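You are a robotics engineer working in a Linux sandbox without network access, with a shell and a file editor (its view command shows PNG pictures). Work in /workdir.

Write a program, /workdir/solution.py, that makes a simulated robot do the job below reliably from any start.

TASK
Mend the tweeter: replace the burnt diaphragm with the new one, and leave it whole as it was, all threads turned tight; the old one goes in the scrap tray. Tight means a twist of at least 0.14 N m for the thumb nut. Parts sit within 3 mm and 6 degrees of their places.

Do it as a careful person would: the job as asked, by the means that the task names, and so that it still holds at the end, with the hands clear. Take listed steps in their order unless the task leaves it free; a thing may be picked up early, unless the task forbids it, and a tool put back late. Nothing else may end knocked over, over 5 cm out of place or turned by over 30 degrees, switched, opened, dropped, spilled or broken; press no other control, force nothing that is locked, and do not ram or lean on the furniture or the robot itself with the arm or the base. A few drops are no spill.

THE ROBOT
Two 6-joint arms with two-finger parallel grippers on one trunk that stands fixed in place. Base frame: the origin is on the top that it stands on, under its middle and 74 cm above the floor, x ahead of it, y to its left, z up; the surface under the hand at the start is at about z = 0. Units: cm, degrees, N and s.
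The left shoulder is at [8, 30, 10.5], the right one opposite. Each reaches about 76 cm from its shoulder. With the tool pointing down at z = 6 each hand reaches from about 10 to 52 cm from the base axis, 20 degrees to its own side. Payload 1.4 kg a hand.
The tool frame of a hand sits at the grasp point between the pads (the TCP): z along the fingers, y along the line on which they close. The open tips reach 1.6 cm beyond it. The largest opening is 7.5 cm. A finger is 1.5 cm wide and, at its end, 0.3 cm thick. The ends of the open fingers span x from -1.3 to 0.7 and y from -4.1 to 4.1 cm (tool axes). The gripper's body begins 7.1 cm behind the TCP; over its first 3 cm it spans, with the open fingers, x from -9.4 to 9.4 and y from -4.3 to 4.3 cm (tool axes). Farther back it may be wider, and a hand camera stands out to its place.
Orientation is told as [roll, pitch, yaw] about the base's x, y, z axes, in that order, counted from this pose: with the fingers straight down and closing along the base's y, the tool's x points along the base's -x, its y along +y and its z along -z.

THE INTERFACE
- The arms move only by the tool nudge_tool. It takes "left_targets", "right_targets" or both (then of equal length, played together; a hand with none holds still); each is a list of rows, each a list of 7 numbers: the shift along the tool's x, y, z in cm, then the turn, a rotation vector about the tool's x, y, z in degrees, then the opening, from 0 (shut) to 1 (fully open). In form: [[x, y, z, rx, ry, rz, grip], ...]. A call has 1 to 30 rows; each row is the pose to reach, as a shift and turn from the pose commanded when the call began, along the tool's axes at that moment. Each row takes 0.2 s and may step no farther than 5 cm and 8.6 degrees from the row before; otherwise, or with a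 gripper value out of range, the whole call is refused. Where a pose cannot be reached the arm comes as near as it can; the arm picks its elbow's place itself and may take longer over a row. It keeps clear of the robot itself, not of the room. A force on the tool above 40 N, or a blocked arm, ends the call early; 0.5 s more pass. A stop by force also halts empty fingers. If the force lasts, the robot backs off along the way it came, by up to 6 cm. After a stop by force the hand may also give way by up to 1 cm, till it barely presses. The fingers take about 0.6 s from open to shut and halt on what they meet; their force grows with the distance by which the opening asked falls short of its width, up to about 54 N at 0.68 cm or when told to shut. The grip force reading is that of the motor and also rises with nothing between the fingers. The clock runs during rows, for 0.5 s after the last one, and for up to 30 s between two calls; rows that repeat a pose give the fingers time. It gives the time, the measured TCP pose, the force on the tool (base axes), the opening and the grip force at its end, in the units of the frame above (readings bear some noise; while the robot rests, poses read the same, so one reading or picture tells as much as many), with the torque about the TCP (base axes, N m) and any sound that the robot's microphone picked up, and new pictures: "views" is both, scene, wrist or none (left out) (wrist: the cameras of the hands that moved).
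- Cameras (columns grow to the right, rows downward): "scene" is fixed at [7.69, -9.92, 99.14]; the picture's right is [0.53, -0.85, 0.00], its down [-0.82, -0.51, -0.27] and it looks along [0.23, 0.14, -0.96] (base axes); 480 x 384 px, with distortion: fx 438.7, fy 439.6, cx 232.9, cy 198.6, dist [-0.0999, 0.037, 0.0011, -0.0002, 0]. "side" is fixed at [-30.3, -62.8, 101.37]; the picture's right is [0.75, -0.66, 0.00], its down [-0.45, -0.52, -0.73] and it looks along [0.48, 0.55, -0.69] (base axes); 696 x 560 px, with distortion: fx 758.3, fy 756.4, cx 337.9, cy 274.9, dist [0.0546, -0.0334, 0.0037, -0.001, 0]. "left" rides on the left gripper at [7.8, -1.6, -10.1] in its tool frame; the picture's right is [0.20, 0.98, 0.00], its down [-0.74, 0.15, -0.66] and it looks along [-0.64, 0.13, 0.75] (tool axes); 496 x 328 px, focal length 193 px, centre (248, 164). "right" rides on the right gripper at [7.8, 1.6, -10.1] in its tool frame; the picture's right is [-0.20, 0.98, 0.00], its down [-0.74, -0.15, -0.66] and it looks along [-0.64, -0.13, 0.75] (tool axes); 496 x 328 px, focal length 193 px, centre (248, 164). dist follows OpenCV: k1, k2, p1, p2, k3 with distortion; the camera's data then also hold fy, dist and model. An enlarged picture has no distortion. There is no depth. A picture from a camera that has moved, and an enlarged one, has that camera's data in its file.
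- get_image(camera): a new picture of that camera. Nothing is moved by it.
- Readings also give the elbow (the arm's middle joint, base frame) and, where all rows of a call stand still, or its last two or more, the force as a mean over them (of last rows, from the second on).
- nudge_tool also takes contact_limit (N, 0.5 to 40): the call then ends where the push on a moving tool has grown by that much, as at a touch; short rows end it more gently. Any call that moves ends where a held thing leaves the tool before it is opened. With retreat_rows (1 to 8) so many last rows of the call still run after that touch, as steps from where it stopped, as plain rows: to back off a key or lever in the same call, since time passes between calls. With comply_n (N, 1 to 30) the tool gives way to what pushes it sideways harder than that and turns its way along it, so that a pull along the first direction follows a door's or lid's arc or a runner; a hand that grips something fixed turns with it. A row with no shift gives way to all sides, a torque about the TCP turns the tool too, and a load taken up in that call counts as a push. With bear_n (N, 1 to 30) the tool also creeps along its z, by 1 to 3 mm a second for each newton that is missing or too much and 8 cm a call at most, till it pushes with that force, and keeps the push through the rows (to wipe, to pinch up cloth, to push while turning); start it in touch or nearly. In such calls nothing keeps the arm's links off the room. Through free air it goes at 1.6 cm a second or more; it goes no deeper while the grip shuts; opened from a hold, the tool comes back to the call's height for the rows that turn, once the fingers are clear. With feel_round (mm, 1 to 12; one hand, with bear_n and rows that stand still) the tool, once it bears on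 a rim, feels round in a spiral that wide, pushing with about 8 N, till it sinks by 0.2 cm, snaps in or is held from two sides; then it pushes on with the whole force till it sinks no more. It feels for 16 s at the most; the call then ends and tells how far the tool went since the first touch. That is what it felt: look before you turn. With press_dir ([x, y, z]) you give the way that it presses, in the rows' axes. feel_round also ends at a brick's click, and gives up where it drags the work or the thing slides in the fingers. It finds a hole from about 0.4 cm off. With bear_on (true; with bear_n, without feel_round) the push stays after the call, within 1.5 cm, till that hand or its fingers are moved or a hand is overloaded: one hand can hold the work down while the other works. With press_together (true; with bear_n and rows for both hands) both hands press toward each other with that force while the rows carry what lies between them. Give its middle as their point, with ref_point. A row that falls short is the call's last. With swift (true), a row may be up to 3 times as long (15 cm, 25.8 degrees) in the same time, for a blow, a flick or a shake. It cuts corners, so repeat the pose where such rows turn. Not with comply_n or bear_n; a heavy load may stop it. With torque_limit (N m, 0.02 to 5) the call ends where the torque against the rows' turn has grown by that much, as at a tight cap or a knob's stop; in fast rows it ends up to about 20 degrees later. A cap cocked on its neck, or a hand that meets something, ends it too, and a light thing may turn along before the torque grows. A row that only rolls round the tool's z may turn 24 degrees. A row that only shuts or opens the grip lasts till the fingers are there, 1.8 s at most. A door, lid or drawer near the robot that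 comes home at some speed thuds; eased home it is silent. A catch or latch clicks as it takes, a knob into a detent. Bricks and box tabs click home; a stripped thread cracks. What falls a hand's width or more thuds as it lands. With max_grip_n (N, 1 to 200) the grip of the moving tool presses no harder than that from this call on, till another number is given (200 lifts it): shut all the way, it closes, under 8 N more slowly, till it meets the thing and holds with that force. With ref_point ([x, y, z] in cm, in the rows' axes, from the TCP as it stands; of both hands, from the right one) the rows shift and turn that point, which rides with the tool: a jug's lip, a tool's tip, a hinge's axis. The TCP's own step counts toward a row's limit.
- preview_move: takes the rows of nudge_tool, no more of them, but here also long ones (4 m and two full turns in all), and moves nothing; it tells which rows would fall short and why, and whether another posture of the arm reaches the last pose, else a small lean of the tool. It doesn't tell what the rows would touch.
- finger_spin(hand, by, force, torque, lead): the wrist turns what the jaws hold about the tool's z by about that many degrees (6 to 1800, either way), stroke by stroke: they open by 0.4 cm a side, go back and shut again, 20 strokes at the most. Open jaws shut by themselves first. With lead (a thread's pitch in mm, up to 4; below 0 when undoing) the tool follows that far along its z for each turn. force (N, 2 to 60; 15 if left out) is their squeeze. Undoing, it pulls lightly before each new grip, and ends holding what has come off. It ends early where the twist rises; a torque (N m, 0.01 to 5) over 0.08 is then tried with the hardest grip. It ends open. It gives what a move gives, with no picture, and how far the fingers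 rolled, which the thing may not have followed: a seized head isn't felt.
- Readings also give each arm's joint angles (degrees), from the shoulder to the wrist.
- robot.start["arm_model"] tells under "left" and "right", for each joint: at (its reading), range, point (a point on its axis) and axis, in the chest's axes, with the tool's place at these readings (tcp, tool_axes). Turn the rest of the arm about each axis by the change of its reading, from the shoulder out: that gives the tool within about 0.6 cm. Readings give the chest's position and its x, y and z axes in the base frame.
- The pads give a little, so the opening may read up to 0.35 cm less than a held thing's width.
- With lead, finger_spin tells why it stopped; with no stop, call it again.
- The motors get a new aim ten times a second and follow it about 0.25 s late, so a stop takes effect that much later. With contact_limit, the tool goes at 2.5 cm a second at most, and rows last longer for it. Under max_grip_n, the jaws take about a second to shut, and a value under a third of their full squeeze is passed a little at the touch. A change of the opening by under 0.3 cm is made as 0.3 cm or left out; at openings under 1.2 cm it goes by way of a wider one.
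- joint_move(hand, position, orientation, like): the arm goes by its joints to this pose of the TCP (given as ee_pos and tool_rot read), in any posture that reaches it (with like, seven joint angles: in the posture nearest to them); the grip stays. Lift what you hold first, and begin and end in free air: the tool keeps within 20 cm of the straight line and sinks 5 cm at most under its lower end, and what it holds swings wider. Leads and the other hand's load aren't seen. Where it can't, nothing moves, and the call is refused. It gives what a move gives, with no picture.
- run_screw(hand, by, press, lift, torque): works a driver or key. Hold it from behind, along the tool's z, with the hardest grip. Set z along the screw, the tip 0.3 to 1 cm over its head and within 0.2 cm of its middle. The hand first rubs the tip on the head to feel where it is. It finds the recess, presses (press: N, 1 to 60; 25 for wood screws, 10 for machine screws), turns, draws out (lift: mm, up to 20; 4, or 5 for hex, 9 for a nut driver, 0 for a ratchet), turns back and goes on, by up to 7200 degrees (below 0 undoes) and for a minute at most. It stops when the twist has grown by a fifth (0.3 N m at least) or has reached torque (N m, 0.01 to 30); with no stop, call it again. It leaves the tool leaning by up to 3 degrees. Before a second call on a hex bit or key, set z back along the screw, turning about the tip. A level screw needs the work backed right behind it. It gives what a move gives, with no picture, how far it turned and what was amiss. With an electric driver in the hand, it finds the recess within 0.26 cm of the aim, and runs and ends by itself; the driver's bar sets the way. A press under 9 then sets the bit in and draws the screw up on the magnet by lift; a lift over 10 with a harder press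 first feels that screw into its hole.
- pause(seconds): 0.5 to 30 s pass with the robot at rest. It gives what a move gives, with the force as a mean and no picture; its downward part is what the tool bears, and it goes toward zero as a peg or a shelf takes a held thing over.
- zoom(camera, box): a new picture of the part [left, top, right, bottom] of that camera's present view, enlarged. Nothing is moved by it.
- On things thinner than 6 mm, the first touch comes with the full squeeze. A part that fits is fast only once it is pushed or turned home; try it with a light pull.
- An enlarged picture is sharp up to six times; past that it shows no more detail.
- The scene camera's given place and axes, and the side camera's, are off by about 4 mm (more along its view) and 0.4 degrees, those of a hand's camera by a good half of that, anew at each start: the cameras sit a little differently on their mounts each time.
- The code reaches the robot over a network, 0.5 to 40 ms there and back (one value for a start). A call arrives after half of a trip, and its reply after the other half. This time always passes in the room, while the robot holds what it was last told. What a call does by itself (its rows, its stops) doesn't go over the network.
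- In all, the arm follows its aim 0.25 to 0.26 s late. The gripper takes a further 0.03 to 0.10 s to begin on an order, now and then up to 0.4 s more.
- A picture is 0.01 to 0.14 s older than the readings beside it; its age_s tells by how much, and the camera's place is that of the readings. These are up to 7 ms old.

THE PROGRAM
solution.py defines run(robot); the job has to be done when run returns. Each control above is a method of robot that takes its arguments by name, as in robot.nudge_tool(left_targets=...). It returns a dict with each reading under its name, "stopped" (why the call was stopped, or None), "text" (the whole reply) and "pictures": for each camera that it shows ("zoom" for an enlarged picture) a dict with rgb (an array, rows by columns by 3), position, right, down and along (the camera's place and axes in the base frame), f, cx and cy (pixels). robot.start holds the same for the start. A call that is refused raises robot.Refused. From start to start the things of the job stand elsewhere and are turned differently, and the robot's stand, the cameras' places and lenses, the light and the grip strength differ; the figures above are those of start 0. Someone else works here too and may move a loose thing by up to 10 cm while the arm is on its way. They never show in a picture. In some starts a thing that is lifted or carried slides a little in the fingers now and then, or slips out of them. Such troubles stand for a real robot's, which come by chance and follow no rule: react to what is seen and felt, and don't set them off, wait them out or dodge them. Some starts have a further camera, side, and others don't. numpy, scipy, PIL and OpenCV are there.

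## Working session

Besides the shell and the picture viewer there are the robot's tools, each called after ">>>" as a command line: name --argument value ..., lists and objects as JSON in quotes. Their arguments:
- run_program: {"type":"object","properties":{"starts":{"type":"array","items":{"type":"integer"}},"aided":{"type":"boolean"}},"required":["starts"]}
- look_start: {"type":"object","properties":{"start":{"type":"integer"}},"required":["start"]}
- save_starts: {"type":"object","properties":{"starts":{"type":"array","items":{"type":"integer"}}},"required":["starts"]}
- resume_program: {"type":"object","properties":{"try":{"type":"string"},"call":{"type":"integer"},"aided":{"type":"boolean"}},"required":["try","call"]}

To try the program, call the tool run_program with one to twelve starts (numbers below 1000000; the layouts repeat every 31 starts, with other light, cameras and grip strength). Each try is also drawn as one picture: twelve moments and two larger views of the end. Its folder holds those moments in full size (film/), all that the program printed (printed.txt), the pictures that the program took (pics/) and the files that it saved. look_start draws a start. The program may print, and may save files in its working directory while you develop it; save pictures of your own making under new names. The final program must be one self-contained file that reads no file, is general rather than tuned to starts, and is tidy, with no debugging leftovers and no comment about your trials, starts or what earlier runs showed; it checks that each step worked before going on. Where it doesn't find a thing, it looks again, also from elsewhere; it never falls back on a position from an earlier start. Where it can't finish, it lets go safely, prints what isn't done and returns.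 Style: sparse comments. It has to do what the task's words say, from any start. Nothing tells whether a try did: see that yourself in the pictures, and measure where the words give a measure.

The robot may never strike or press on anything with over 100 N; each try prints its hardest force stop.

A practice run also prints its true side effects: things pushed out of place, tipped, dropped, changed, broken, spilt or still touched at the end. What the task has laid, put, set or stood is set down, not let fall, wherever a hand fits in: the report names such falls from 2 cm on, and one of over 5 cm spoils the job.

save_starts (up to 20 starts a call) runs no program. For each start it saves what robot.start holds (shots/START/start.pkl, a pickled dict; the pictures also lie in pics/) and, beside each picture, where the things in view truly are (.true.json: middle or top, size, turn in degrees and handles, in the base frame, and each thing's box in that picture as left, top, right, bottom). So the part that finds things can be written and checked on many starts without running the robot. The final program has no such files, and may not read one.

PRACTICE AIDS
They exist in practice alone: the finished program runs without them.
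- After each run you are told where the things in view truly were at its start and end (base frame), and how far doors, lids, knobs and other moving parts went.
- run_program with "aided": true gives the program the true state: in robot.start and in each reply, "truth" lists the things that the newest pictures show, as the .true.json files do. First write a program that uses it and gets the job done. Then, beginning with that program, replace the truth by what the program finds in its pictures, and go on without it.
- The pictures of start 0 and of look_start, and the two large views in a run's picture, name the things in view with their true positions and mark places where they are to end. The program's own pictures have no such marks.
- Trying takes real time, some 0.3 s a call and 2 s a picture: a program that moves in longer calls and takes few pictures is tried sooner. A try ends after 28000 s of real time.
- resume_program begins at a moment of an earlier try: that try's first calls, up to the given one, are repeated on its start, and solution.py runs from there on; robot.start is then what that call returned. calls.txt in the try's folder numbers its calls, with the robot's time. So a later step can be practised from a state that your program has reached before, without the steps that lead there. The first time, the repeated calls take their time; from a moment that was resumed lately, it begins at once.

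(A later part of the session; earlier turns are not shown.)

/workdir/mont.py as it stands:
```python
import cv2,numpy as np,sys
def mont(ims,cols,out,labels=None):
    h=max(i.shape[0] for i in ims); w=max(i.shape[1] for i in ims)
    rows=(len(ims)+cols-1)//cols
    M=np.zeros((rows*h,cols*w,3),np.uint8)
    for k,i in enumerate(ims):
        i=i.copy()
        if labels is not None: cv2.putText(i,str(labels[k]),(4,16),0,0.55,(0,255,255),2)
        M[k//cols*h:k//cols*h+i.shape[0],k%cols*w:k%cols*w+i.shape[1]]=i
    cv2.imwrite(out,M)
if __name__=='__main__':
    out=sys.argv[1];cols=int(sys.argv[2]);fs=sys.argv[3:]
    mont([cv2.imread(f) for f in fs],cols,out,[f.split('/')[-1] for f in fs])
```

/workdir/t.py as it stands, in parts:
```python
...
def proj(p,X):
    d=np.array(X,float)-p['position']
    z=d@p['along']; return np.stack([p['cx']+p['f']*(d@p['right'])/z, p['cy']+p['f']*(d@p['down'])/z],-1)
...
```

>>> run_program --starts '[0,2,4,6,7,13,15,16,20,27]' --aided true

```text
start 0: the program ran to its end; ended at 34 s after 50 calls; force stops 0; side effects: none; picture: runs/008_start0/film.png
truly, at the start (base frame, cm): new diaphragm middle [25.0, 18.8, 2.1], turned -33.0 degrees; back cover middle [32.0, 2.5, 8.5], turned -90.0 degrees; thumb nut middle [28.9, -1.5, 9.6], turned -90.0 degrees; thumb nut middle [35.8, 2.5, 9.6], turned -90.0 degrees; thumb nut middle [28.9, 6.5, 9.6], turned -90.0 degrees; scrap tray top [35.2, -19.0, 1.5], turned -93.0 degrees; scrap tray middle [35.2, -19.0, 2.4], turned -93.0 degrees; tweeter magnet middle [31.2, 2.5, 5.6], turned -90.0 degrees; tweeter leaflet middle [57.8, 5.0, 13.3], turned -90.0 degrees; brown job board middle [30.7, 2.5, 1.0], turned -90.0 degrees
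truly, at the end (base frame, cm): new diaphragm middle [25.0, 18.8, 2.1], turned -33.0 degrees; back cover middle [32.0, 2.5, 8.5], turned -90.0 degrees; thumb nut middle [28.9, -1.5, 9.6], turned -90.0 degrees; thumb nut middle [35.8, 2.5, 9.6], turned -90.0 degrees; thumb nut middle [28.9, 6.5, 9.6], turned -90.0 degrees; scrap tray top [35.2, -19.0, 1.5], turned -93.0 degrees; tweeter magnet middle [31.2, 2.5, 5.6], turned -90.0 degrees; brown job board middle [30.7, 2.5, 1.0], turned -90.0 degrees; scrap tray middle [35.2, -19.0, 2.4], turned -93.0 degrees; tweeter leaflet middle [57.8, 5.0, 13.3], turned -90.0 degrees
 t 13.2 p [31.19, 2.65, 13.13] r [0.0, 0.2, -47.5] F [2.5, -2.7, 0.3] T [0.0, 0.02, 0.02] gap 3.4 gf 0.1 q [47.3, 34.4, 0.0, 58.3, 87.6, 90.0, -0.2] 
 t 16.1 p [31.21, 2.52, 13.27] r [-0.1, 0.0, -107.6] F [-1.1, 2.4, -0.8] T [0.01, -0.02, 0.04] gap 3.4 gf 0.1 q [52.9, 28.9, 0.0, 66.5, 84.7, 89.9, -54.7] 
 t 20.8 p [31.2, 2.49, 13.2] r [0.1, -0.1, 12.5] F [-0.1, -0.3, 0.4] T [0.01, 0.03, 0.05] gap 3.4 gf 0.0 q [42.1, 28.8, 0.0, 66.7, 84.5, 90.2, 54.6] 
 t 23.2 p [35.86, 2.38, 13.18] r [0.0, 0.1, 47.5] F [-3.8, 3.0, -1.7] T [-0.02, -0.01, -0.02] gap 3.4 gf 0.1 q [36.5, 32.1, 0.0, 61.8, 86.1, 89.9, 84.1] 
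 t 25.6 p [28.88, 6.5, 13.17] r [-0.1, -0.1, 14.2] F [3.1, -1.5, 0.5] T [0.02, 0.01, -0.01] gap 3.4 gf 0.0 q [39.6, 17.6, 0.0, 82.6, 79.6, 90.1, 53.7] 
 t 28.6 p [28.84, 6.49, 13.22] r [0.1, 0.0, -46.0] F [-0.8, 0.9, 1.0] T [-0.02, 0.05, -0.01] gap 3.4 gf 0.1 q [45.9, 22.3, 0.0, 76.1, 81.5, 90.1, -0.1] 
skip [-2.3, -4] -40
 t 32.6 p [28.89, -1.48, 13.2] r [0.1, -0.1, -144.1] F [-1.8, 0.9, -0.4] T [0.04, 0.0, 0.01] gap 3.4 gf 0.0 q [60.4, 27.3, 0.0, 69.0, 83.6, 89.9, -83.7] 
 t 34.4 p [31.32, 2.44, 13.2] r [0.2, 0.0, -137.3] F [1.3, -3.2, 1.5] T [0.02, 0.02, -0.05] gap 3.4 gf 0.0 q [54.2, 23.4, 0.0, 74.6, 81.7, 90.0, -83.2]

start 2: the program ran to its end; ended at 33 s after 50 calls; force stops 0; side effects: none; picture: runs/008_start2/film.png
truly, at the start (base frame, cm): new diaphragm middle [27.7, 14.0, 2.1], turned 91.0 degrees; back cover middle [32.0, -2.5, 8.5], turned -90.0 degrees; thumb nut middle [28.9, -6.5, 9.6], turned -90.0 degrees; thumb nut middle [35.8, -2.5, 9.6], turned -90.0 degrees; thumb nut middle [28.9, 1.5, 9.6], turned -90.0 degrees; scrap tray top [35.2, -24.0, 1.5], turned -93.0 degrees; scrap tray middle [35.2, -24.0, 2.4], turned -93.0 degrees; tweeter magnet middle [31.2, -2.5, 5.6], turned -90.0 degrees; tweeter leaflet middle [56.9, -4.2, 13.3], turned -90.0 degrees; brown job board middle [30.7, -2.5, 1.0], turned -90.0 degrees
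truly, at the end (base frame, cm): new diaphragm middle [27.7, 14.0, 2.1], turned 91.0 degrees; back cover middle [32.0, -2.5, 8.5], turned -90.0 degrees; thumb nut middle [28.9, -6.5, 9.6], turned -90.0 degrees; thumb nut middle [35.8, -2.5, 9.6], turned -90.0 degrees; thumb nut middle [28.9, 1.5, 9.6], turned -90.0 degrees; scrap tray top [35.2, -24.0, 1.5], turned -93.0 degrees; tweeter magnet middle [31.2, -2.5, 5.6], turned -90.0 degrees; brown job board middle [30.7, -2.5, 1.0], turned -90.0 degrees; scrap tray middle [35.2, -24.0, 2.4], turned -93.0 degrees; tweeter leaflet middle [56.9, -4.2, 13.3], turned -90.0 degrees
 t 13.0 p [31.19, -2.56, 13.15] r [0.0, 0.2, 47.5] F [2.2, 3.8, 2.0] T [-0.02, 0.0, -0.01] gap 3.32 gf 0.1 q [47.4, 34.6, 0.0, 57.8, 87.7, 90.0, -0.1] 
 t 15.9 p [31.16, -2.55, 13.2] r [0.1, -0.1, -12.7] F [2.7, 1.2, 1.2] T [-0.01, 0.05, -0.01] gap 3.32 gf 0.1 q [42.0, 28.5, 0.0, 67.2, 84.2, 90.0, 54.7] 
 t 20.4 p [31.15, -2.53, 13.24] r [-0.1, 0.0, 107.4] F [2.0, 2.4, 1.2] T [-0.02, 0.0, -0.03] gap 3.32 gf 0.1 q [53.0, 28.6, 0.0, 66.9, 84.4, 90.0, -54.4] 
 t 22.5 p [35.8, -2.56, 13.17] r [0.0, 0.1, 133.0] F [2.1, 2.5, 0.3] T [-0.01, 0.02, -0.03] gap 3.32 gf 0.1 q [48.9, 31.7, 0.0, 62.4, 85.9, 90.1, -84.1] 
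 t 24.6 p [28.92, -6.47, 13.12] r [-0.1, -0.2, 105.6] F [2.1, 3.3, 1.5] T [-0.04, 0.06, -0.01] gap 3.32 gf 0.0 q [51.9, 17.7, 0.0, 82.6, 79.5, 89.8, -53.7] 
 t 27.5 p [28.89, -6.55, 13.15] r [-0.1, 0.0, 45.7] F [1.1, 1.0, 1.1] T [0.04, 0.04, -0.01] gap 3.32 gf 0.0 q [45.7, 22.3, 0.0, 76.3, 81.3, 90.1, 0.1] 
skip [-2.3, 4] -40
 t 31.0 p [28.91, 1.47, 13.16] r [0.0, 0.0, -36.1] F [1.0, 1.0, 1.2] T [-0.01, 0.02, 0.03] gap 3.32 gf 0.1 q [47.5, 27.4, 0.0, 69.0, 83.6, 90.0, 83.6] 
 t 32.8 p [31.18, -2.58, 13.16] r [0.0, -0.1, -42.7] F [1.6, 0.3, 1.8] T [-0.01, 0.02, -0.01] gap 3.32 gf 0.0 q [40.7, 23.1, 0.0, 75.1, 81.8, 90.1, 83.5]

start 4: the program ran to its end; ended at 30 s after 46 calls; force stops 0; side effects: none; picture: runs/008_start4/film.png
truly, at the start (base frame, cm): new diaphragm middle [34.2, 13.9, 2.1], turned -29.0 degrees; back cover middle [37.0, -7.5, 8.5], turned -90.0 degrees; thumb nut middle [33.9, -11.5, 9.6], turned -90.0 degrees; thumb nut middle [40.8, -7.5, 9.6], turned -90.0 degrees; thumb nut middle [33.9, -3.5, 9.6], turned -90.0 degrees; scrap tray top [40.2, -29.0, 1.5], turned -93.0 degrees; scrap tray middle [40.2, -29.0, 2.4], turned -93.0 degrees; tweeter magnet middle [36.2, -7.5, 5.6], turned -90.0 degrees; brown job board middle [35.7, -7.5, 1.0], turned -90.0 degrees; tweeter leaflet middle [62.1, -6.6, 13.3], turned -88.0 degrees
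truly, at the end (base frame, cm): new diaphragm middle [34.2, 13.9, 2.1], turned -29.0 degrees; back cover middle [37.0, -7.5, 8.5], turned -90.0 degrees; thumb nut middle [33.9, -11.5, 9.6], turned -90.0 degrees; thumb nut middle [40.8, -7.5, 9.6], turned -90.0 degrees; thumb nut middle [33.9, -3.5, 9.6], turned -90.0 degrees; scrap tray top [40.2, -29.0, 1.5], turned -93.0 degrees; tweeter magnet middle [36.2, -7.5, 5.6], turned -90.0 degrees; brown job board middle [35.7, -7.5, 1.0], turned -90.0 degrees; scrap tray middle [40.2, -29.0, 2.4], turned -93.0 degrees; tweeter leaflet middle [62.1, -6.6, 13.3], turned -88.0 degrees
skip [0, 0] 0
 t 12.6 p [36.21, -7.44, 13.3] r [0.1, 0.0, -23.6] F [-3.2, -1.9, -1.5] T [-0.02, 0.01, 0.01] gap 3.42 gf 0.1 q [31.2, 29.8, 0.0, 65.1, 85.1, 90.0, 54.9] 
 t 17.1 p [36.15, -7.51, 13.17] r [0.0, 0.0, 96.8] F [2.6, 1.7, 1.0] T [-0.01, 0.0, -0.06] gap 3.42 gf 0.0 q [42.2, 29.7, 0.0, 65.5, 84.9, 90.0, -54.6] 
 t 19.5 p [40.78, -7.49, 13.26] r [0.0, 0.0, 123.1] F [-2.2, -1.9, -1.5] T [0.01, -0.06, -0.02] gap 3.42 gf 0.0 q [39.0, 34.4, 0.0, 57.9, 87.7, 90.0, -84.1] 
 t 21.7 p [33.87, -11.49, 13.13] r [0.1, 0.1, 93.6] F [1.1, -0.3, -0.4] T [-0.01, -0.02, 0.03] gap 3.42 gf 0.0 q [39.7, 19.4, 0.0, 80.4, 80.3, 90.0, -53.9] 
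 t 24.6 p [33.92, -11.59, 13.25] r [0.0, 0.2, 33.5] F [-1.8, -1.6, -0.2] T [-0.01, 0.0, 0.01] gap 3.42 gf 0.1 q [33.4, 24.2, 0.0, 73.4, 82.5, 90.0, -0.1] 
skip [-2.3, 4] -40
 t 28.2 p [33.92, -3.53, 13.21] r [-0.1, 0.1, -46.5] F [2.9, 3.1, 1.4] T [0.02, -0.01, -0.02] gap 3.42 gf 0.1 q [36.9, 26.5, 0.0, 70.3, 83.4, 89.9, 83.4] 
 t 29.9 p [36.21, -7.48, 13.26] r [0.3, 0.0, -53.4] F [-1.9, -0.9, -0.5] T [-0.03, 0.0, 0.02] gap 3.42 gf 0.0 q [30.0, 24.0, 0.0, 73.8, 82.0, 90.0, 83.4]

start 6: the program ran to its end; ended at 35 s after 54 calls; force stops 0; side effects: none; picture: runs/008_start6/film.png
truly, at the start (base frame, cm): new diaphragm middle [30.4, 2.4, 2.1], turned 92.0 degrees; back cover middle [37.0, 12.5, 8.5], turned -90.0 degrees; thumb nut middle [33.9, 8.5, 9.6], turned -90.0 degrees; thumb nut middle [40.8, 12.5, 9.6], turned -90.0 degrees; thumb nut middle [33.9, 16.5, 9.6], turned -90.0 degrees; scrap tray top [40.2, -9.0, 1.5], turned -93.0 degrees; tweeter magnet middle [36.2, 12.5, 5.6], turned -90.0 degrees; brown job board middle [35.7, 12.5, 1.0], turned -90.0 degrees; scrap tray middle [40.2, -9.0, 2.4], turned -93.0 degrees; tweeter leaflet middle [62.3, 14.9, 13.3], turned -88.0 degrees
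truly, at the end (base frame, cm): new diaphragm middle [30.4, 2.4, 2.1], turned 92.0 degrees; back cover middle [37.0, 12.5, 8.5], turned -90.0 degrees; thumb nut middle [33.9, 8.5, 9.6], turned -90.0 degrees; thumb nut middle [40.8, 12.5, 9.6], turned -90.0 degrees; thumb nut middle [33.9, 16.5, 9.6], turned -90.0 degrees; scrap tray top [40.2, -9.0, 1.5], turned -93.0 degrees; tweeter magnet middle [36.2, 12.5, 5.6], turned -90.0 degrees; brown job board middle [35.7, 12.5, 1.0], turned -90.0 degrees; scrap tray middle [40.2, -9.0, 2.4], turned -93.0 degrees; tweeter leaflet middle [62.3, 14.9, 13.3], turned -88.0 degrees
 t 12.7 p [36.18, 12.61, 13.1] r [-0.2, 0.2, -30.1] F [-2.7, 1.7, -1.5] T [0.02, -0.04, 0.01] gap 3.43 gf 0.0 q [29.9, 27.8, 0.0, 68.5, 83.9, 89.8, -0.2] 
 t 15.8 p [36.21, 12.51, 13.23] r [0.3, -0.1, -90.1] F [-1.8, 1.0, -0.8] T [0.01, 0.0, -0.01] gap 3.43 gf 0.0 q [36.0, 22.4, 0.0, 76.0, 81.3, 90.1, -54.1] 
 t 20.3 p [36.13, 12.57, 13.18] r [0.0, -0.1, 30.0] F [2.8, -1.7, 0.3] T [0.02, 0.02, 0.02] gap 3.43 gf 0.0 q [24.3, 22.5, 0.0, 76.1, 81.4, 90.1, 54.2] 
 t 22.7 p [40.83, 12.45, 13.27] r [-0.1, 0.1, 63.2] F [-2.3, 0.3, -0.5] T [-0.02, -0.03, -0.02] gap 3.43 gf 0.1 q [20.3, 27.6, 0.0, 68.4, 83.9, 89.9, 83.5] 
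 t 24.9 p [33.83, 16.49, 13.3] r [0.0, -0.3, 34.3] F [3.9, -1.8, 1.2] T [0.02, 0.04, -0.02] gap 3.43 gf 0.1 q [19.4, 13.2, 0.0, 87.9, 78.6, 90.2, 53.8] 
 t 27.9 p [33.9, 16.53, 13.21] r [0.0, -0.2, -26.0] F [-1.0, 0.9, -0.4] T [0.04, 0.0, 0.02] gap 3.43 gf 0.0 q [25.8, 17.9, 0.0, 82.1, 79.7, 90.0, -0.2] 
 t 30.7 p [33.96, 8.46, 13.16] r [-0.2, 0.0, -77.5] F [1.3, -2.0, 0.8] T [0.06, -0.02, 0.0] gap 3.43 gf 0.0 q [41.7, 26.5, 0.0, 70.3, 83.3, 89.8, -35.9] 
 t 33.5 p [33.87, 8.47, 13.25] r [0.3, 0.0, -127.9] F [3.4, -3.7, 0.7] T [-0.01, 0.04, -0.01] gap 3.43 gf 0.0 q [44.8, 18.1, 0.0, 81.8, 79.8, 90.0, -83.0] 
 t 35.3 p [36.25, 12.46, 13.29] r [0.1, 0.0, -119.9] F [-2.6, 1.4, -0.7] T [0.0, 0.01, -0.03] gap 3.43 gf 0.0 q [37.3, 17.7, 0.0, 82.2, 79.9, 90.0, -82.7]

start 7: the program ran to its end; ended at 33 s after 50 calls; force stops 0; side effects: none; picture: runs/008_start7/film.png
truly, at the start (base frame, cm): new diaphragm middle [38.8, 14.9, 2.1], turned 95.0 degrees; back cover middle [32.0, 2.5, 8.5], turned -90.0 degrees; thumb nut middle [28.9, -1.5, 9.6], turned -90.0 degrees; thumb nut middle [35.8, 2.5, 9.6], turned -90.0 degrees; thumb nut middle [28.9, 6.5, 9.6], turned -90.0 degrees; scrap tray top [35.2, -19.0, 1.5], turned -93.0 degrees; scrap tray middle [35.2, -19.0, 2.4], turned -93.0 degrees; tweeter leaflet middle [56.7, 5.7, 13.3], turned -90.0 degrees; tweeter magnet middle [31.2, 2.5, 5.6], turned -90.0 degrees; brown job board middle [30.7, 2.5, 1.0], turned -90.0 degrees
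truly, at the end (base frame, cm): new diaphragm middle [38.8, 14.9, 2.1], turned 95.0 degrees; back cover middle [32.0, 2.5, 8.5], turned -90.0 degrees; thumb nut middle [28.9, -1.5, 9.6], turned -90.0 degrees; thumb nut middle [35.8, 2.5, 9.6], turned -90.0 degrees; thumb nut middle [28.9, 6.5, 9.6], turned -90.0 degrees; scrap tray top [35.2, -19.0, 1.5], turned -93.0 degrees; tweeter magnet middle [31.2, 2.5, 5.6], turned -90.0 degrees; brown job board middle [30.7, 2.5, 1.0], turned -90.0 degrees; scrap tray middle [35.2, -19.0, 2.4], turned -93.0 degrees; tweeter leaflet middle [56.7, 5.7, 13.3], turned -90.0 degrees
 t 12.7 p [31.17, 2.5, 13.16] r [0.1, 0.0, -47.6] F [-3.5, 3.1, -1.9] T [-0.03, -0.02, -0.01] gap 3.34 gf 0.1 q [47.5, 34.4, 0.0, 58.1, 87.4, 90.1, 0.0] 
 t 15.6 p [31.34, 2.43, 13.2] r [0.3, 0.0, -107.5] F [-2.2, 2.3, -1.7] T [-0.01, -0.03, 0.02] gap 3.34 gf 0.0 q [53.0, 28.9, 0.0, 66.6, 84.3, 90.1, -54.5] 
 t 20.1 p [31.2, 2.5, 13.28] r [-0.1, -0.1, 12.5] F [1.9, -2.1, 1.1] T [0.0, 0.0, 0.01] gap 3.34 gf 0.1 q [42.0, 28.7, 0.0, 66.7, 84.4, 90.0, 54.5] 
 t 22.4 p [35.78, 2.42, 13.27] r [-0.2, 0.2, 47.3] F [2.4, -1.0, 1.1] T [0.0, 0.02, 0.01] gap 3.34 gf 0.1 q [36.5, 31.8, 0.0, 62.1, 86.0, 89.7, 83.8] 
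 t 24.7 p [28.9, 6.49, 13.29] r [0.1, -0.3, 14.1] F [1.6, -0.9, 0.5] T [-0.02, -0.01, 0.04] gap 3.34 gf 0.0 q [39.7, 17.7, 0.0, 82.2, 80.0, 90.3, 53.8] 
 t 27.5 p [28.93, 6.53, 13.25] r [0.0, 0.2, -45.9] F [-1.3, 2.5, -1.8] T [0.0, -0.04, 0.01] gap 3.34 gf 0.0 q [45.7, 22.6, 0.0, 75.7, 81.9, 90.0, -0.2] 
skip [-2.3, -4] -40
 t 31.4 p [28.98, -1.58, 13.29] r [0.2, 0.0, -144.0] F [-2.6, 5.5, -1.9] T [-0.04, -0.03, 0.06] gap 3.34 gf 0.1 q [60.4, 27.6, 0.0, 68.4, 83.8, 90.0, -83.6] 
 t 33.1 p [31.27, 2.5, 13.31] r [0.1, 0.1, -137.4] F [-1.6, 1.8, -0.5] T [-0.06, 0.03, 0.0] gap 3.34 gf 0.1 q [54.1, 23.5, 0.0, 74.3, 82.2, 90.1, -83.3]

start 13: the program ran to its end; ended at 33 s after 54 calls; force stops 0; side effects: none; picture: runs/008_start13/film.png
truly, at the start (base frame, cm): new diaphragm middle [40.1, 39.7, 2.1], turned 12.0 degrees; back cover middle [32.0, 12.5, 8.5], turned -90.0 degrees; thumb nut middle [28.9, 8.5, 9.6], turned -90.0 degrees; thumb nut middle [35.8, 12.5, 9.6], turned -90.0 degrees; thumb nut middle [28.9, 16.5, 9.6], turned -90.0 degrees; scrap tray top [35.2, -9.0, 1.5], turned -93.0 degrees; tweeter magnet middle [31.2, 12.5, 5.6], turned -90.0 degrees; brown job board middle [30.7, 12.5, 1.0], turned -90.0 degrees; tweeter leaflet middle [57.9, 13.1, 13.3], turned -90.0 degrees; scrap tray middle [35.2, -9.0, 2.4], turned -93.0 degrees
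truly, at the end (base frame, cm): new diaphragm middle [40.1, 39.7, 2.1], turned 12.0 degrees; back cover middle [32.0, 12.5, 8.5], turned -90.0 degrees; thumb nut middle [28.9, 8.5, 9.6], turned -90.0 degrees; thumb nut middle [35.8, 12.5, 9.6], turned -90.0 degrees; thumb nut middle [28.9, 16.5, 9.6], turned -90.0 degrees; scrap tray top [35.2, -9.0, 1.5], turned -93.0 degrees; tweeter magnet middle [31.2, 12.5, 5.6], turned -90.0 degrees; brown job board middle [30.7, 12.5, 1.0], turned -90.0 degrees; scrap tray middle [35.2, -9.0, 2.4], turned -93.0 degrees; tweeter leaflet middle [57.9, 13.1, 13.3], turned -90.0 degrees
 t 11.7 p [31.22, 12.57, 13.18] r [0.1, 0.2, -35.0] F [-1.0, 2.3, -1.3] T [-0.03, 0.0, -0.01] gap 3.39 gf 0.1 q [34.8, 17.5, 0.0, 82.8, 79.9, 90.1, -0.2] 
 t 14.5 p [31.2, 12.47, 13.18] r [0.0, 0.1, -94.9] F [0.9, -1.5, 1.2] T [0.04, 0.05, 0.0] gap 3.39 gf 0.1 q [41.5, 13.0, 0.0, 88.6, 78.5, 90.1, -53.4] 
 t 19.2 p [31.16, 12.47, 13.23] r [-0.1, 0.1, 25.0] F [-1.8, 0.1, -0.9] T [0.0, -0.01, -0.01] gap 3.39 gf 0.1 q [28.2, 12.9, 0.0, 88.6, 78.5, 89.9, 53.2] 
 t 21.4 p [35.81, 12.51, 13.2] r [0.2, -0.3, 59.6] F [-2.2, 0.9, -0.9] T [0.01, -0.03, 0.0] gap 3.39 gf 0.0 q [23.3, 17.0, 0.0, 83.4, 79.8, 90.4, 82.9] 
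 t 23.5 p [28.94, 16.47, 13.17] r [0.0, 0.0, 29.3] F [1.5, -0.4, 1.2] T [0.0, 0.05, 0.02] gap 3.39 gf 0.1 q [23.0, 4.1, 0.0, 98.9, 77.1, 90.0, 52.3] 
 t 26.3 p [28.84, 16.49, 13.2] r [0.2, 0.1, -30.8] F [-1.2, 1.6, -2.1] T [0.0, -0.01, -0.01] gap 3.39 gf 0.0 q [30.7, 8.2, 0.0, 94.2, 77.7, 90.2, 0.0] 
 t 29.1 p [28.9, 8.51, 13.14] r [-0.1, -0.1, -83.1] F [1.4, -0.9, 0.5] T [0.0, -0.02, -0.05] gap 3.39 gf 0.1 q [47.8, 16.9, 0.0, 83.6, 79.5, 89.9, -35.3] 
 t 31.7 p [28.93, 8.46, 13.23] r [0.0, -0.1, -133.3] F [-2.5, 2.5, -1.6] T [0.0, -0.04, -0.01] gap 3.39 gf 0.1 q [51.1, 9.9, 0.0, 92.2, 77.9, 89.9, -82.1] 
 t 33.4 p [31.2, 12.45, 13.19] r [0.0, 0.2, -124.5] F [-0.6, 3.1, -1.5] T [-0.02, 0.01, 0.05] gap 3.39 gf 0.1 q [43.1, 8.3, 0.0, 94.1, 77.6, 90.2, -81.4]

start 15: the program ran to its end; ended at 30 s after 46 calls; force stops 0; side effects: none; picture: runs/008_start15/film.png
truly, at the start (base frame, cm): new diaphragm middle [24.3, 13.2, 2.1], turned 179.0 degrees; back cover middle [37.0, 7.5, 8.5], turned -90.0 degrees; thumb nut middle [33.9, 3.5, 9.6], turned -90.0 degrees; thumb nut middle [40.8, 7.5, 9.6], turned -90.0 degrees; thumb nut middle [33.9, 11.5, 9.6], turned -90.0 degrees; scrap tray top [40.2, -14.0, 1.5], turned -93.0 degrees; scrap tray middle [40.2, -14.0, 2.4], turned -93.0 degrees; tweeter magnet middle [36.2, 7.5, 5.6], turned -90.0 degrees; brown job board middle [35.7, 7.5, 1.0], turned -90.0 degrees; tweeter leaflet middle [61.3, 5.2, 13.3], turned -90.0 degrees
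truly, at the end (base frame, cm): new diaphragm middle [24.3, 13.2, 2.1], turned 179.0 degrees; back cover middle [37.0, 7.5, 8.5], turned -90.0 degrees; thumb nut middle [33.9, 3.5, 9.6], turned -90.0 degrees; thumb nut middle [40.8, 7.5, 9.6], turned -90.0 degrees; thumb nut middle [33.9, 11.5, 9.6], turned -90.0 degrees; scrap tray top [40.2, -14.0, 1.5], turned -93.0 degrees; tweeter magnet middle [36.2, 7.5, 5.6], turned -90.0 degrees; brown job board middle [35.7, 7.5, 1.0], turned -90.0 degrees; scrap tray middle [40.2, -14.0, 2.4], turned -93.0 degrees; tweeter leaflet middle [61.3, 5.2, 13.3], turned -90.0 degrees
skip [0, 0] 0
 t 13.3 p [36.24, 7.55, 13.24] r [0.1, 0.0, -96.4] F [-0.1, 0.6, 0.0] T [-0.01, -0.01, 0.01] gap 3.35 gf 0.0 q [42.1, 29.7, 0.0, 65.3, 84.9, 90.1, -54.4] 
 t 17.6 p [36.21, 7.47, 13.2] r [0.0, 0.0, 23.0] F [-3.1, 1.5, -1.2] T [-0.01, -0.04, -0.01] gap 3.35 gf 0.1 q [31.2, 29.9, 0.0, 65.1, 85.0, 90.0, 54.3] 
 t 19.9 p [40.84, 7.49, 13.24] r [-0.1, 0.1, 57.4] F [4.1, -3.4, 1.2] T [0.06, 0.03, 0.04] gap 3.35 gf 0.1 q [26.7, 34.5, 0.0, 57.9, 87.6, 89.8, 84.1] 
 t 21.9 p [33.89, 11.56, 13.17] r [0.1, 0.0, 26.3] F [-1.3, 0.0, -1.1] T [0.0, 0.03, -0.02] gap 3.35 gf 0.1 q [27.4, 19.3, 0.0, 80.4, 80.4, 90.0, 53.7] 
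 t 24.8 p [33.9, 11.4, 13.23] r [0.1, 0.2, -33.6] F [1.9, -0.5, 0.1] T [0.01, -0.01, -0.03] gap 3.35 gf 0.0 q [33.7, 24.5, 0.0, 73.0, 82.7, 90.1, 0.1] 
skip [-2.3, -4] -40
 t 28.7 p [33.84, 3.45, 13.24] r [0.0, 0.1, -133.6] F [-0.4, 1.5, -0.2] T [0.0, 0.0, -0.01] gap 3.35 gf 0.1 q [50.2, 26.3, 0.0, 70.4, 83.3, 90.1, -83.4] 
 t 30.4 p [36.21, 7.58, 13.21] r [-0.1, 0.0, -126.7] F [1.3, -2.2, 1.0] T [-0.01, 0.05, 0.01] gap 3.35 gf 0.1 q [43.3, 24.3, 0.0, 73.4, 82.4, 90.0, -83.4]

start 16: the program ran to its end; ended at 33 s after 54 calls; force stops 0; side effects: none; picture: runs/008_start16/film.png
truly, at the start (base frame, cm): new diaphragm middle [39.8, 14.2, 2.2], turned 14.0 degrees; back cover middle [32.0, -7.5, 8.5], turned -90.0 degrees; thumb nut middle [28.9, -11.5, 9.6], turned -90.0 degrees; thumb nut middle [35.8, -7.5, 9.6], turned -90.0 degrees; thumb nut middle [28.9, -3.5, 9.6], turned -90.0 degrees; scrap tray top [35.2, -29.0, 1.5], turned -93.0 degrees; scrap tray middle [35.2, -29.0, 2.4], turned -93.0 degrees; tweeter magnet middle [31.2, -7.5, 5.6], turned -90.0 degrees; tweeter leaflet middle [56.5, -9.0, 13.3], turned -90.0 degrees; brown job board middle [30.7, -7.5, 1.0], turned -90.0 degrees
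truly, at the end (base frame, cm): new diaphragm middle [39.8, 14.2, 2.2], turned 14.0 degrees; back cover middle [32.0, -7.5, 8.5], turned -90.0 degrees; thumb nut middle [28.9, -11.5, 9.6], turned -90.0 degrees; thumb nut middle [35.8, -7.5, 9.6], turned -90.0 degrees; thumb nut middle [28.9, -3.5, 9.6], turned -90.0 degrees; scrap tray top [35.2, -29.0, 1.5], turned -93.0 degrees; tweeter magnet middle [31.2, -7.5, 5.6], turned -90.0 degrees; brown job board middle [30.7, -7.5, 1.0], turned -90.0 degrees; scrap tray middle [35.2, -29.0, 2.4], turned -93.0 degrees; tweeter leaflet middle [56.5, -9.0, 13.3], turned -90.0 degrees
 t 11.8 p [31.19, -7.48, 13.21] r [0.0, 0.2, 41.7] F [-0.9, 0.0, -1.6] T [0.04, -0.02, -0.02] gap 3.38 gf 0.1 q [41.8, 25.1, 0.0, 72.2, 82.8, 90.0, 0.1] 
 t 14.7 p [31.18, -7.54, 13.2] r [0.2, -0.2, -18.3] F [-0.6, -0.6, 0.2] T [-0.03, 0.0, 0.04] gap 3.38 gf 0.1 q [35.7, 19.7, 0.0, 79.8, 80.3, 90.0, 54.0] 
 t 19.3 p [31.2, -7.48, 13.27] r [0.0, -0.1, 101.8] F [2.6, 2.7, 2.0] T [-0.04, 0.02, -0.04] gap 3.38 gf 0.0 q [47.8, 20.0, 0.0, 79.2, 80.7, 90.0, -53.9] 
 t 21.4 p [35.75, -7.54, 13.23] r [0.0, 0.1, 127.0] F [-2.5, -1.3, -2.0] T [0.04, -0.01, -0.01] gap 3.38 gf 0.0 q [43.8, 23.3, 0.0, 74.8, 82.0, 90.1, -83.2] 
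 t 23.4 p [28.91, -11.4, 13.16] r [-0.1, 0.2, 98.9] F [-0.2, -1.8, -0.2] T [-0.02, 0.02, 0.02] gap 3.38 gf 0.2 q [46.0, 10.3, 0.0, 91.8, 77.9, 90.2, -52.9] 
 t 26.2 p [28.89, -11.54, 13.26] r [0.2, -0.1, 39.0] F [-2.2, -1.6, -1.2] T [0.04, 0.01, 0.05] gap 3.38 gf 0.1 q [38.8, 14.4, 0.0, 86.6, 78.9, 89.8, -0.2] 
 t 28.3 p [28.87, -3.51, 13.12] r [0.0, 0.0, 9.1] F [1.8, 1.5, 0.7] T [-0.01, -0.02, -0.01] gap 3.38 gf 0.0 q [44.9, 25.6, 0.0, 71.7, 82.7, 90.0, 35.9] 
 t 30.9 p [28.93, -3.49, 13.29] r [0.3, -0.2, -40.9] F [0.8, 0.8, 0.4] T [-0.03, 0.02, 0.04] gap 3.38 gf 0.1 q [42.0, 17.7, 0.0, 82.2, 79.8, 90.1, 82.9] 
 t 32.6 p [31.23, -7.42, 13.3] r [0.1, 0.1, -48.2] F [-3.2, -3.1, -2.7] T [0.01, 0.0, -0.04] gap 3.38 gf 0.1 q [34.4, 15.2, 0.0, 85.5, 79.2, 89.9, 82.6]

start 20: the program ran to its end; ended at 31 s after 46 calls; force stops 0; side effects: none; picture: runs/008_start20/film.png
truly, at the start (base frame, cm): new diaphragm middle [25.2, 13.0, 2.1], turned 54.0 degrees; back cover middle [37.0, 7.5, 8.5], turned -90.0 degrees; thumb nut middle [33.9, 3.5, 9.6], turned -90.0 degrees; thumb nut middle [40.8, 7.5, 9.6], turned -90.0 degrees; thumb nut middle [33.9, 11.5, 9.6], turned -90.0 degrees; scrap tray top [40.2, -14.0, 1.5], turned -93.0 degrees; scrap tray middle [40.2, -14.0, 2.4], turned -93.0 degrees; tweeter magnet middle [36.2, 7.5, 5.6], turned -90.0 degrees; brown job board middle [35.7, 7.5, 1.0], turned -90.0 degrees; tweeter leaflet middle [61.8, 4.5, 13.3], turned -91.0 degrees
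truly, at the end (base frame, cm): new diaphragm middle [25.2, 13.0, 2.1], turned 54.0 degrees; back cover middle [37.0, 7.5, 8.5], turned -90.0 degrees; thumb nut middle [33.9, 3.5, 9.6], turned -90.0 degrees; thumb nut middle [40.8, 7.5, 9.6], turned -90.0 degrees; thumb nut middle [33.9, 11.5, 9.6], turned -90.0 degrees; scrap tray top [40.2, -14.0, 1.5], turned -93.0 degrees; tweeter magnet middle [36.2, 7.5, 5.6], turned -90.0 degrees; brown job board middle [35.7, 7.5, 1.0], turned -90.0 degrees; scrap tray middle [40.2, -14.0, 2.4], turned -93.0 degrees; tweeter leaflet middle [61.8, 4.5, 13.3], turned -91.0 degrees
skip [0, 0] 0
 t 13.7 p [36.21, 7.48, 13.15] r [0.1, 0.1, -96.6] F [2.4, -2.5, 0.8] T [0.03, -0.02, 0.0] gap 3.43 gf 0.0 q [42.2, 29.8, 0.0, 65.4, 84.8, 90.1, -54.4] 
 t 18.0 p [36.19, 7.52, 13.25] r [-0.2, 0.2, 23.5] F [1.1, -1.2, 0.3] T [0.02, 0.01, 0.0] gap 3.43 gf 0.0 q [31.1, 29.6, 0.0, 65.4, 84.9, 89.8, 54.6] 
 t 20.3 p [40.75, 7.49, 13.15] r [0.0, 0.0, 57.2] F [5.9, -2.6, 1.5] T [0.05, 0.04, -0.04] gap 3.43 gf 0.1 q [26.9, 34.4, 0.0, 58.2, 87.4, 90.0, 84.1] 
 t 22.4 p [33.84, 11.48, 13.23] r [0.2, -0.2, 26.5] F [2.6, -1.8, 0.4] T [0.0, 0.05, 0.0] gap 3.43 gf 0.0 q [27.6, 19.2, 0.0, 80.4, 80.4, 90.3, 54.1] 
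 t 25.4 p [33.88, 11.48, 13.18] r [-0.1, -0.2, -33.5] F [-2.1, 1.7, -0.4] T [0.01, -0.02, 0.0] gap 3.43 gf 0.0 q [33.6, 24.0, 0.0, 73.9, 82.0, 89.9, 0.1] 
skip [-2.3, -4] -40
 t 29.3 p [33.88, 3.49, 13.17] r [0.1, -0.2, -133.8] F [1.6, -2.3, 0.9] T [-0.01, 0.03, -0.01] gap 3.43 gf 0.0 q [50.0, 26.1, 0.0, 70.8, 83.0, 89.8, -83.7] 
 t 31.0 p [36.25, 7.6, 13.23] r [0.1, -0.2, -126.6] F [1.4, -2.2, 1.5] T [-0.02, 0.04, 0.02] gap 3.43 gf 0.1 q [43.1, 24.0, 0.0, 73.7, 82.1, 89.8, -83.5]

start 27: the program ran to its end; ended at 34 s after 54 calls; force stops 0; side effects: none; picture: runs/008_start27/film.png
truly, at the start (base frame, cm): new diaphragm middle [40.3, 10.4, 2.2], turned -115.0 degrees; back cover middle [32.0, -7.5, 8.5], turned -90.0 degrees; thumb nut middle [28.9, -11.5, 9.6], turned -90.0 degrees; thumb nut middle [35.8, -7.5, 9.6], turned -90.0 degrees; thumb nut middle [28.9, -3.5, 9.6], turned -90.0 degrees; scrap tray top [35.2, -29.0, 1.5], turned -93.0 degrees; scrap tray middle [35.2, -29.0, 2.4], turned -93.0 degrees; tweeter magnet middle [31.2, -7.5, 5.6], turned -90.0 degrees; brown job board middle [30.7, -7.5, 1.0], turned -90.0 degrees; tweeter leaflet middle [57.9, -7.5, 13.3], turned -90.0 degrees
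truly, at the end (base frame, cm): new diaphragm middle [40.3, 10.4, 2.2], turned -115.0 degrees; back cover middle [32.0, -7.5, 8.5], turned -90.0 degrees; thumb nut middle [28.9, -11.5, 9.6], turned -90.0 degrees; thumb nut middle [35.8, -7.5, 9.6], turned -90.0 degrees; thumb nut middle [28.9, -3.5, 9.6], turned -90.0 degrees; scrap tray top [35.2, -29.0, 1.5], turned -93.0 degrees; tweeter magnet middle [31.2, -7.5, 5.6], turned -90.0 degrees; brown job board middle [30.7, -7.5, 1.0], turned -90.0 degrees; scrap tray middle [35.2, -29.0, 2.4], turned -93.0 degrees; tweeter leaflet middle [57.9, -7.5, 13.3], turned -90.0 degrees
 t 12.6 p [31.2, -7.65, 12.99] r [-0.2, 0.4, 42.0] F [-2.6, -0.9, -1.5] T [-0.01, 0.02, -0.08] gap 3.32 gf 0.0 q [41.7, 25.1, 0.0, 72.8, 82.5, 90.2, -0.3] 
 t 15.5 p [31.17, -7.56, 13.23] r [0.3, -0.1, -18.5] F [2.6, 1.5, 1.5] T [-0.02, 0.02, 0.05] gap 3.32 gf 0.0 q [35.7, 19.5, 0.0, 80.0, 80.2, 89.9, 54.1] 
 t 20.4 p [31.22, -7.52, 13.18] r [0.2, 0.0, 101.5] F [1.8, 1.0, 0.2] T [-0.02, -0.02, 0.01] gap 3.32 gf 0.1 q [47.7, 20.2, 0.0, 79.2, 80.7, 89.9, -53.8] 
 t 22.5 p [35.75, -7.43, 13.26] r [-0.1, 0.0, 127.3] F [-1.5, -1.5, -0.2] T [-0.02, 0.03, 0.01] gap 3.32 gf 0.0 q [43.9, 23.4, 0.0, 74.6, 82.0, 90.0, -83.4] 
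 t 24.7 p [28.87, -11.38, 13.28] r [-0.3, 0.0, 99.0] F [-1.1, -1.6, -1.2] T [0.02, 0.01, 0.02] gap 3.32 gf 0.0 q [46.1, 10.1, 0.0, 91.8, 77.9, 90.2, -52.9] 
 t 27.6 p [28.78, -11.48, 13.12] r [0.0, 0.2, 38.9] F [1.2, 1.8, -0.6] T [-0.01, -0.01, 0.02] gap 3.32 gf 0.1 q [39.1, 14.5, 0.0, 86.8, 78.8, 90.0, 0.2] 
 t 29.8 p [28.77, -3.59, 13.11] r [-0.2, 0.3, 9.2] F [1.9, 1.6, 0.8] T [0.01, 0.0, 0.0] gap 3.32 gf 0.0 q [45.0, 25.6, 0.0, 71.7, 83.0, 90.0, 35.8] 
 t 32.5 p [28.82, -3.51, 13.16] r [0.0, -0.1, -41.0] F [-0.1, 0.6, 1.0] T [0.05, -0.03, 0.02] gap 3.32 gf 0.1 q [42.1, 17.8, 0.0, 82.4, 79.8, 90.1, 83.1] 
 t 34.3 p [31.25, -7.59, 13.29] r [0.1, 0.2, -48.5] F [0.6, 1.0, 0.8] T [0.02, -0.04, -0.02] gap 3.32 gf 0.1 q [34.1, 15.0, 0.0, 85.8, 79.2, 89.8, 82.5]
```

```bash
cd /workdir; cat exp/base.py - > t.py <<'E'
from mont import mont
ims=[];lab=[]
for n,s in enumerate([0,2,4,6,7,13,15,16,20,27]):
    D=pickle.load(open(f'runs/008_start{s}/d.pkl','rb'))
    for j in (n%7,(n+3)%7):
        v=D['views'][j]; z=v['z']; im=z['rgb'][:,:,::-1].copy()
        for k in range(3):
            X=[D['c'][0]+4.6*np.cos(k*2.0944),D['c'][1]+4.6*np.sin(k*2.0944),10.3]
            cv2.circle(im,tuple(np.int32(proj(z,X))),3,(0,0,255),-1)
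        ims.append(im);lab.append(f'{s}/{j}')
mont(ims,4,'v/a.png',lab)
E
python3 t.py
```

```text
(no output)
```

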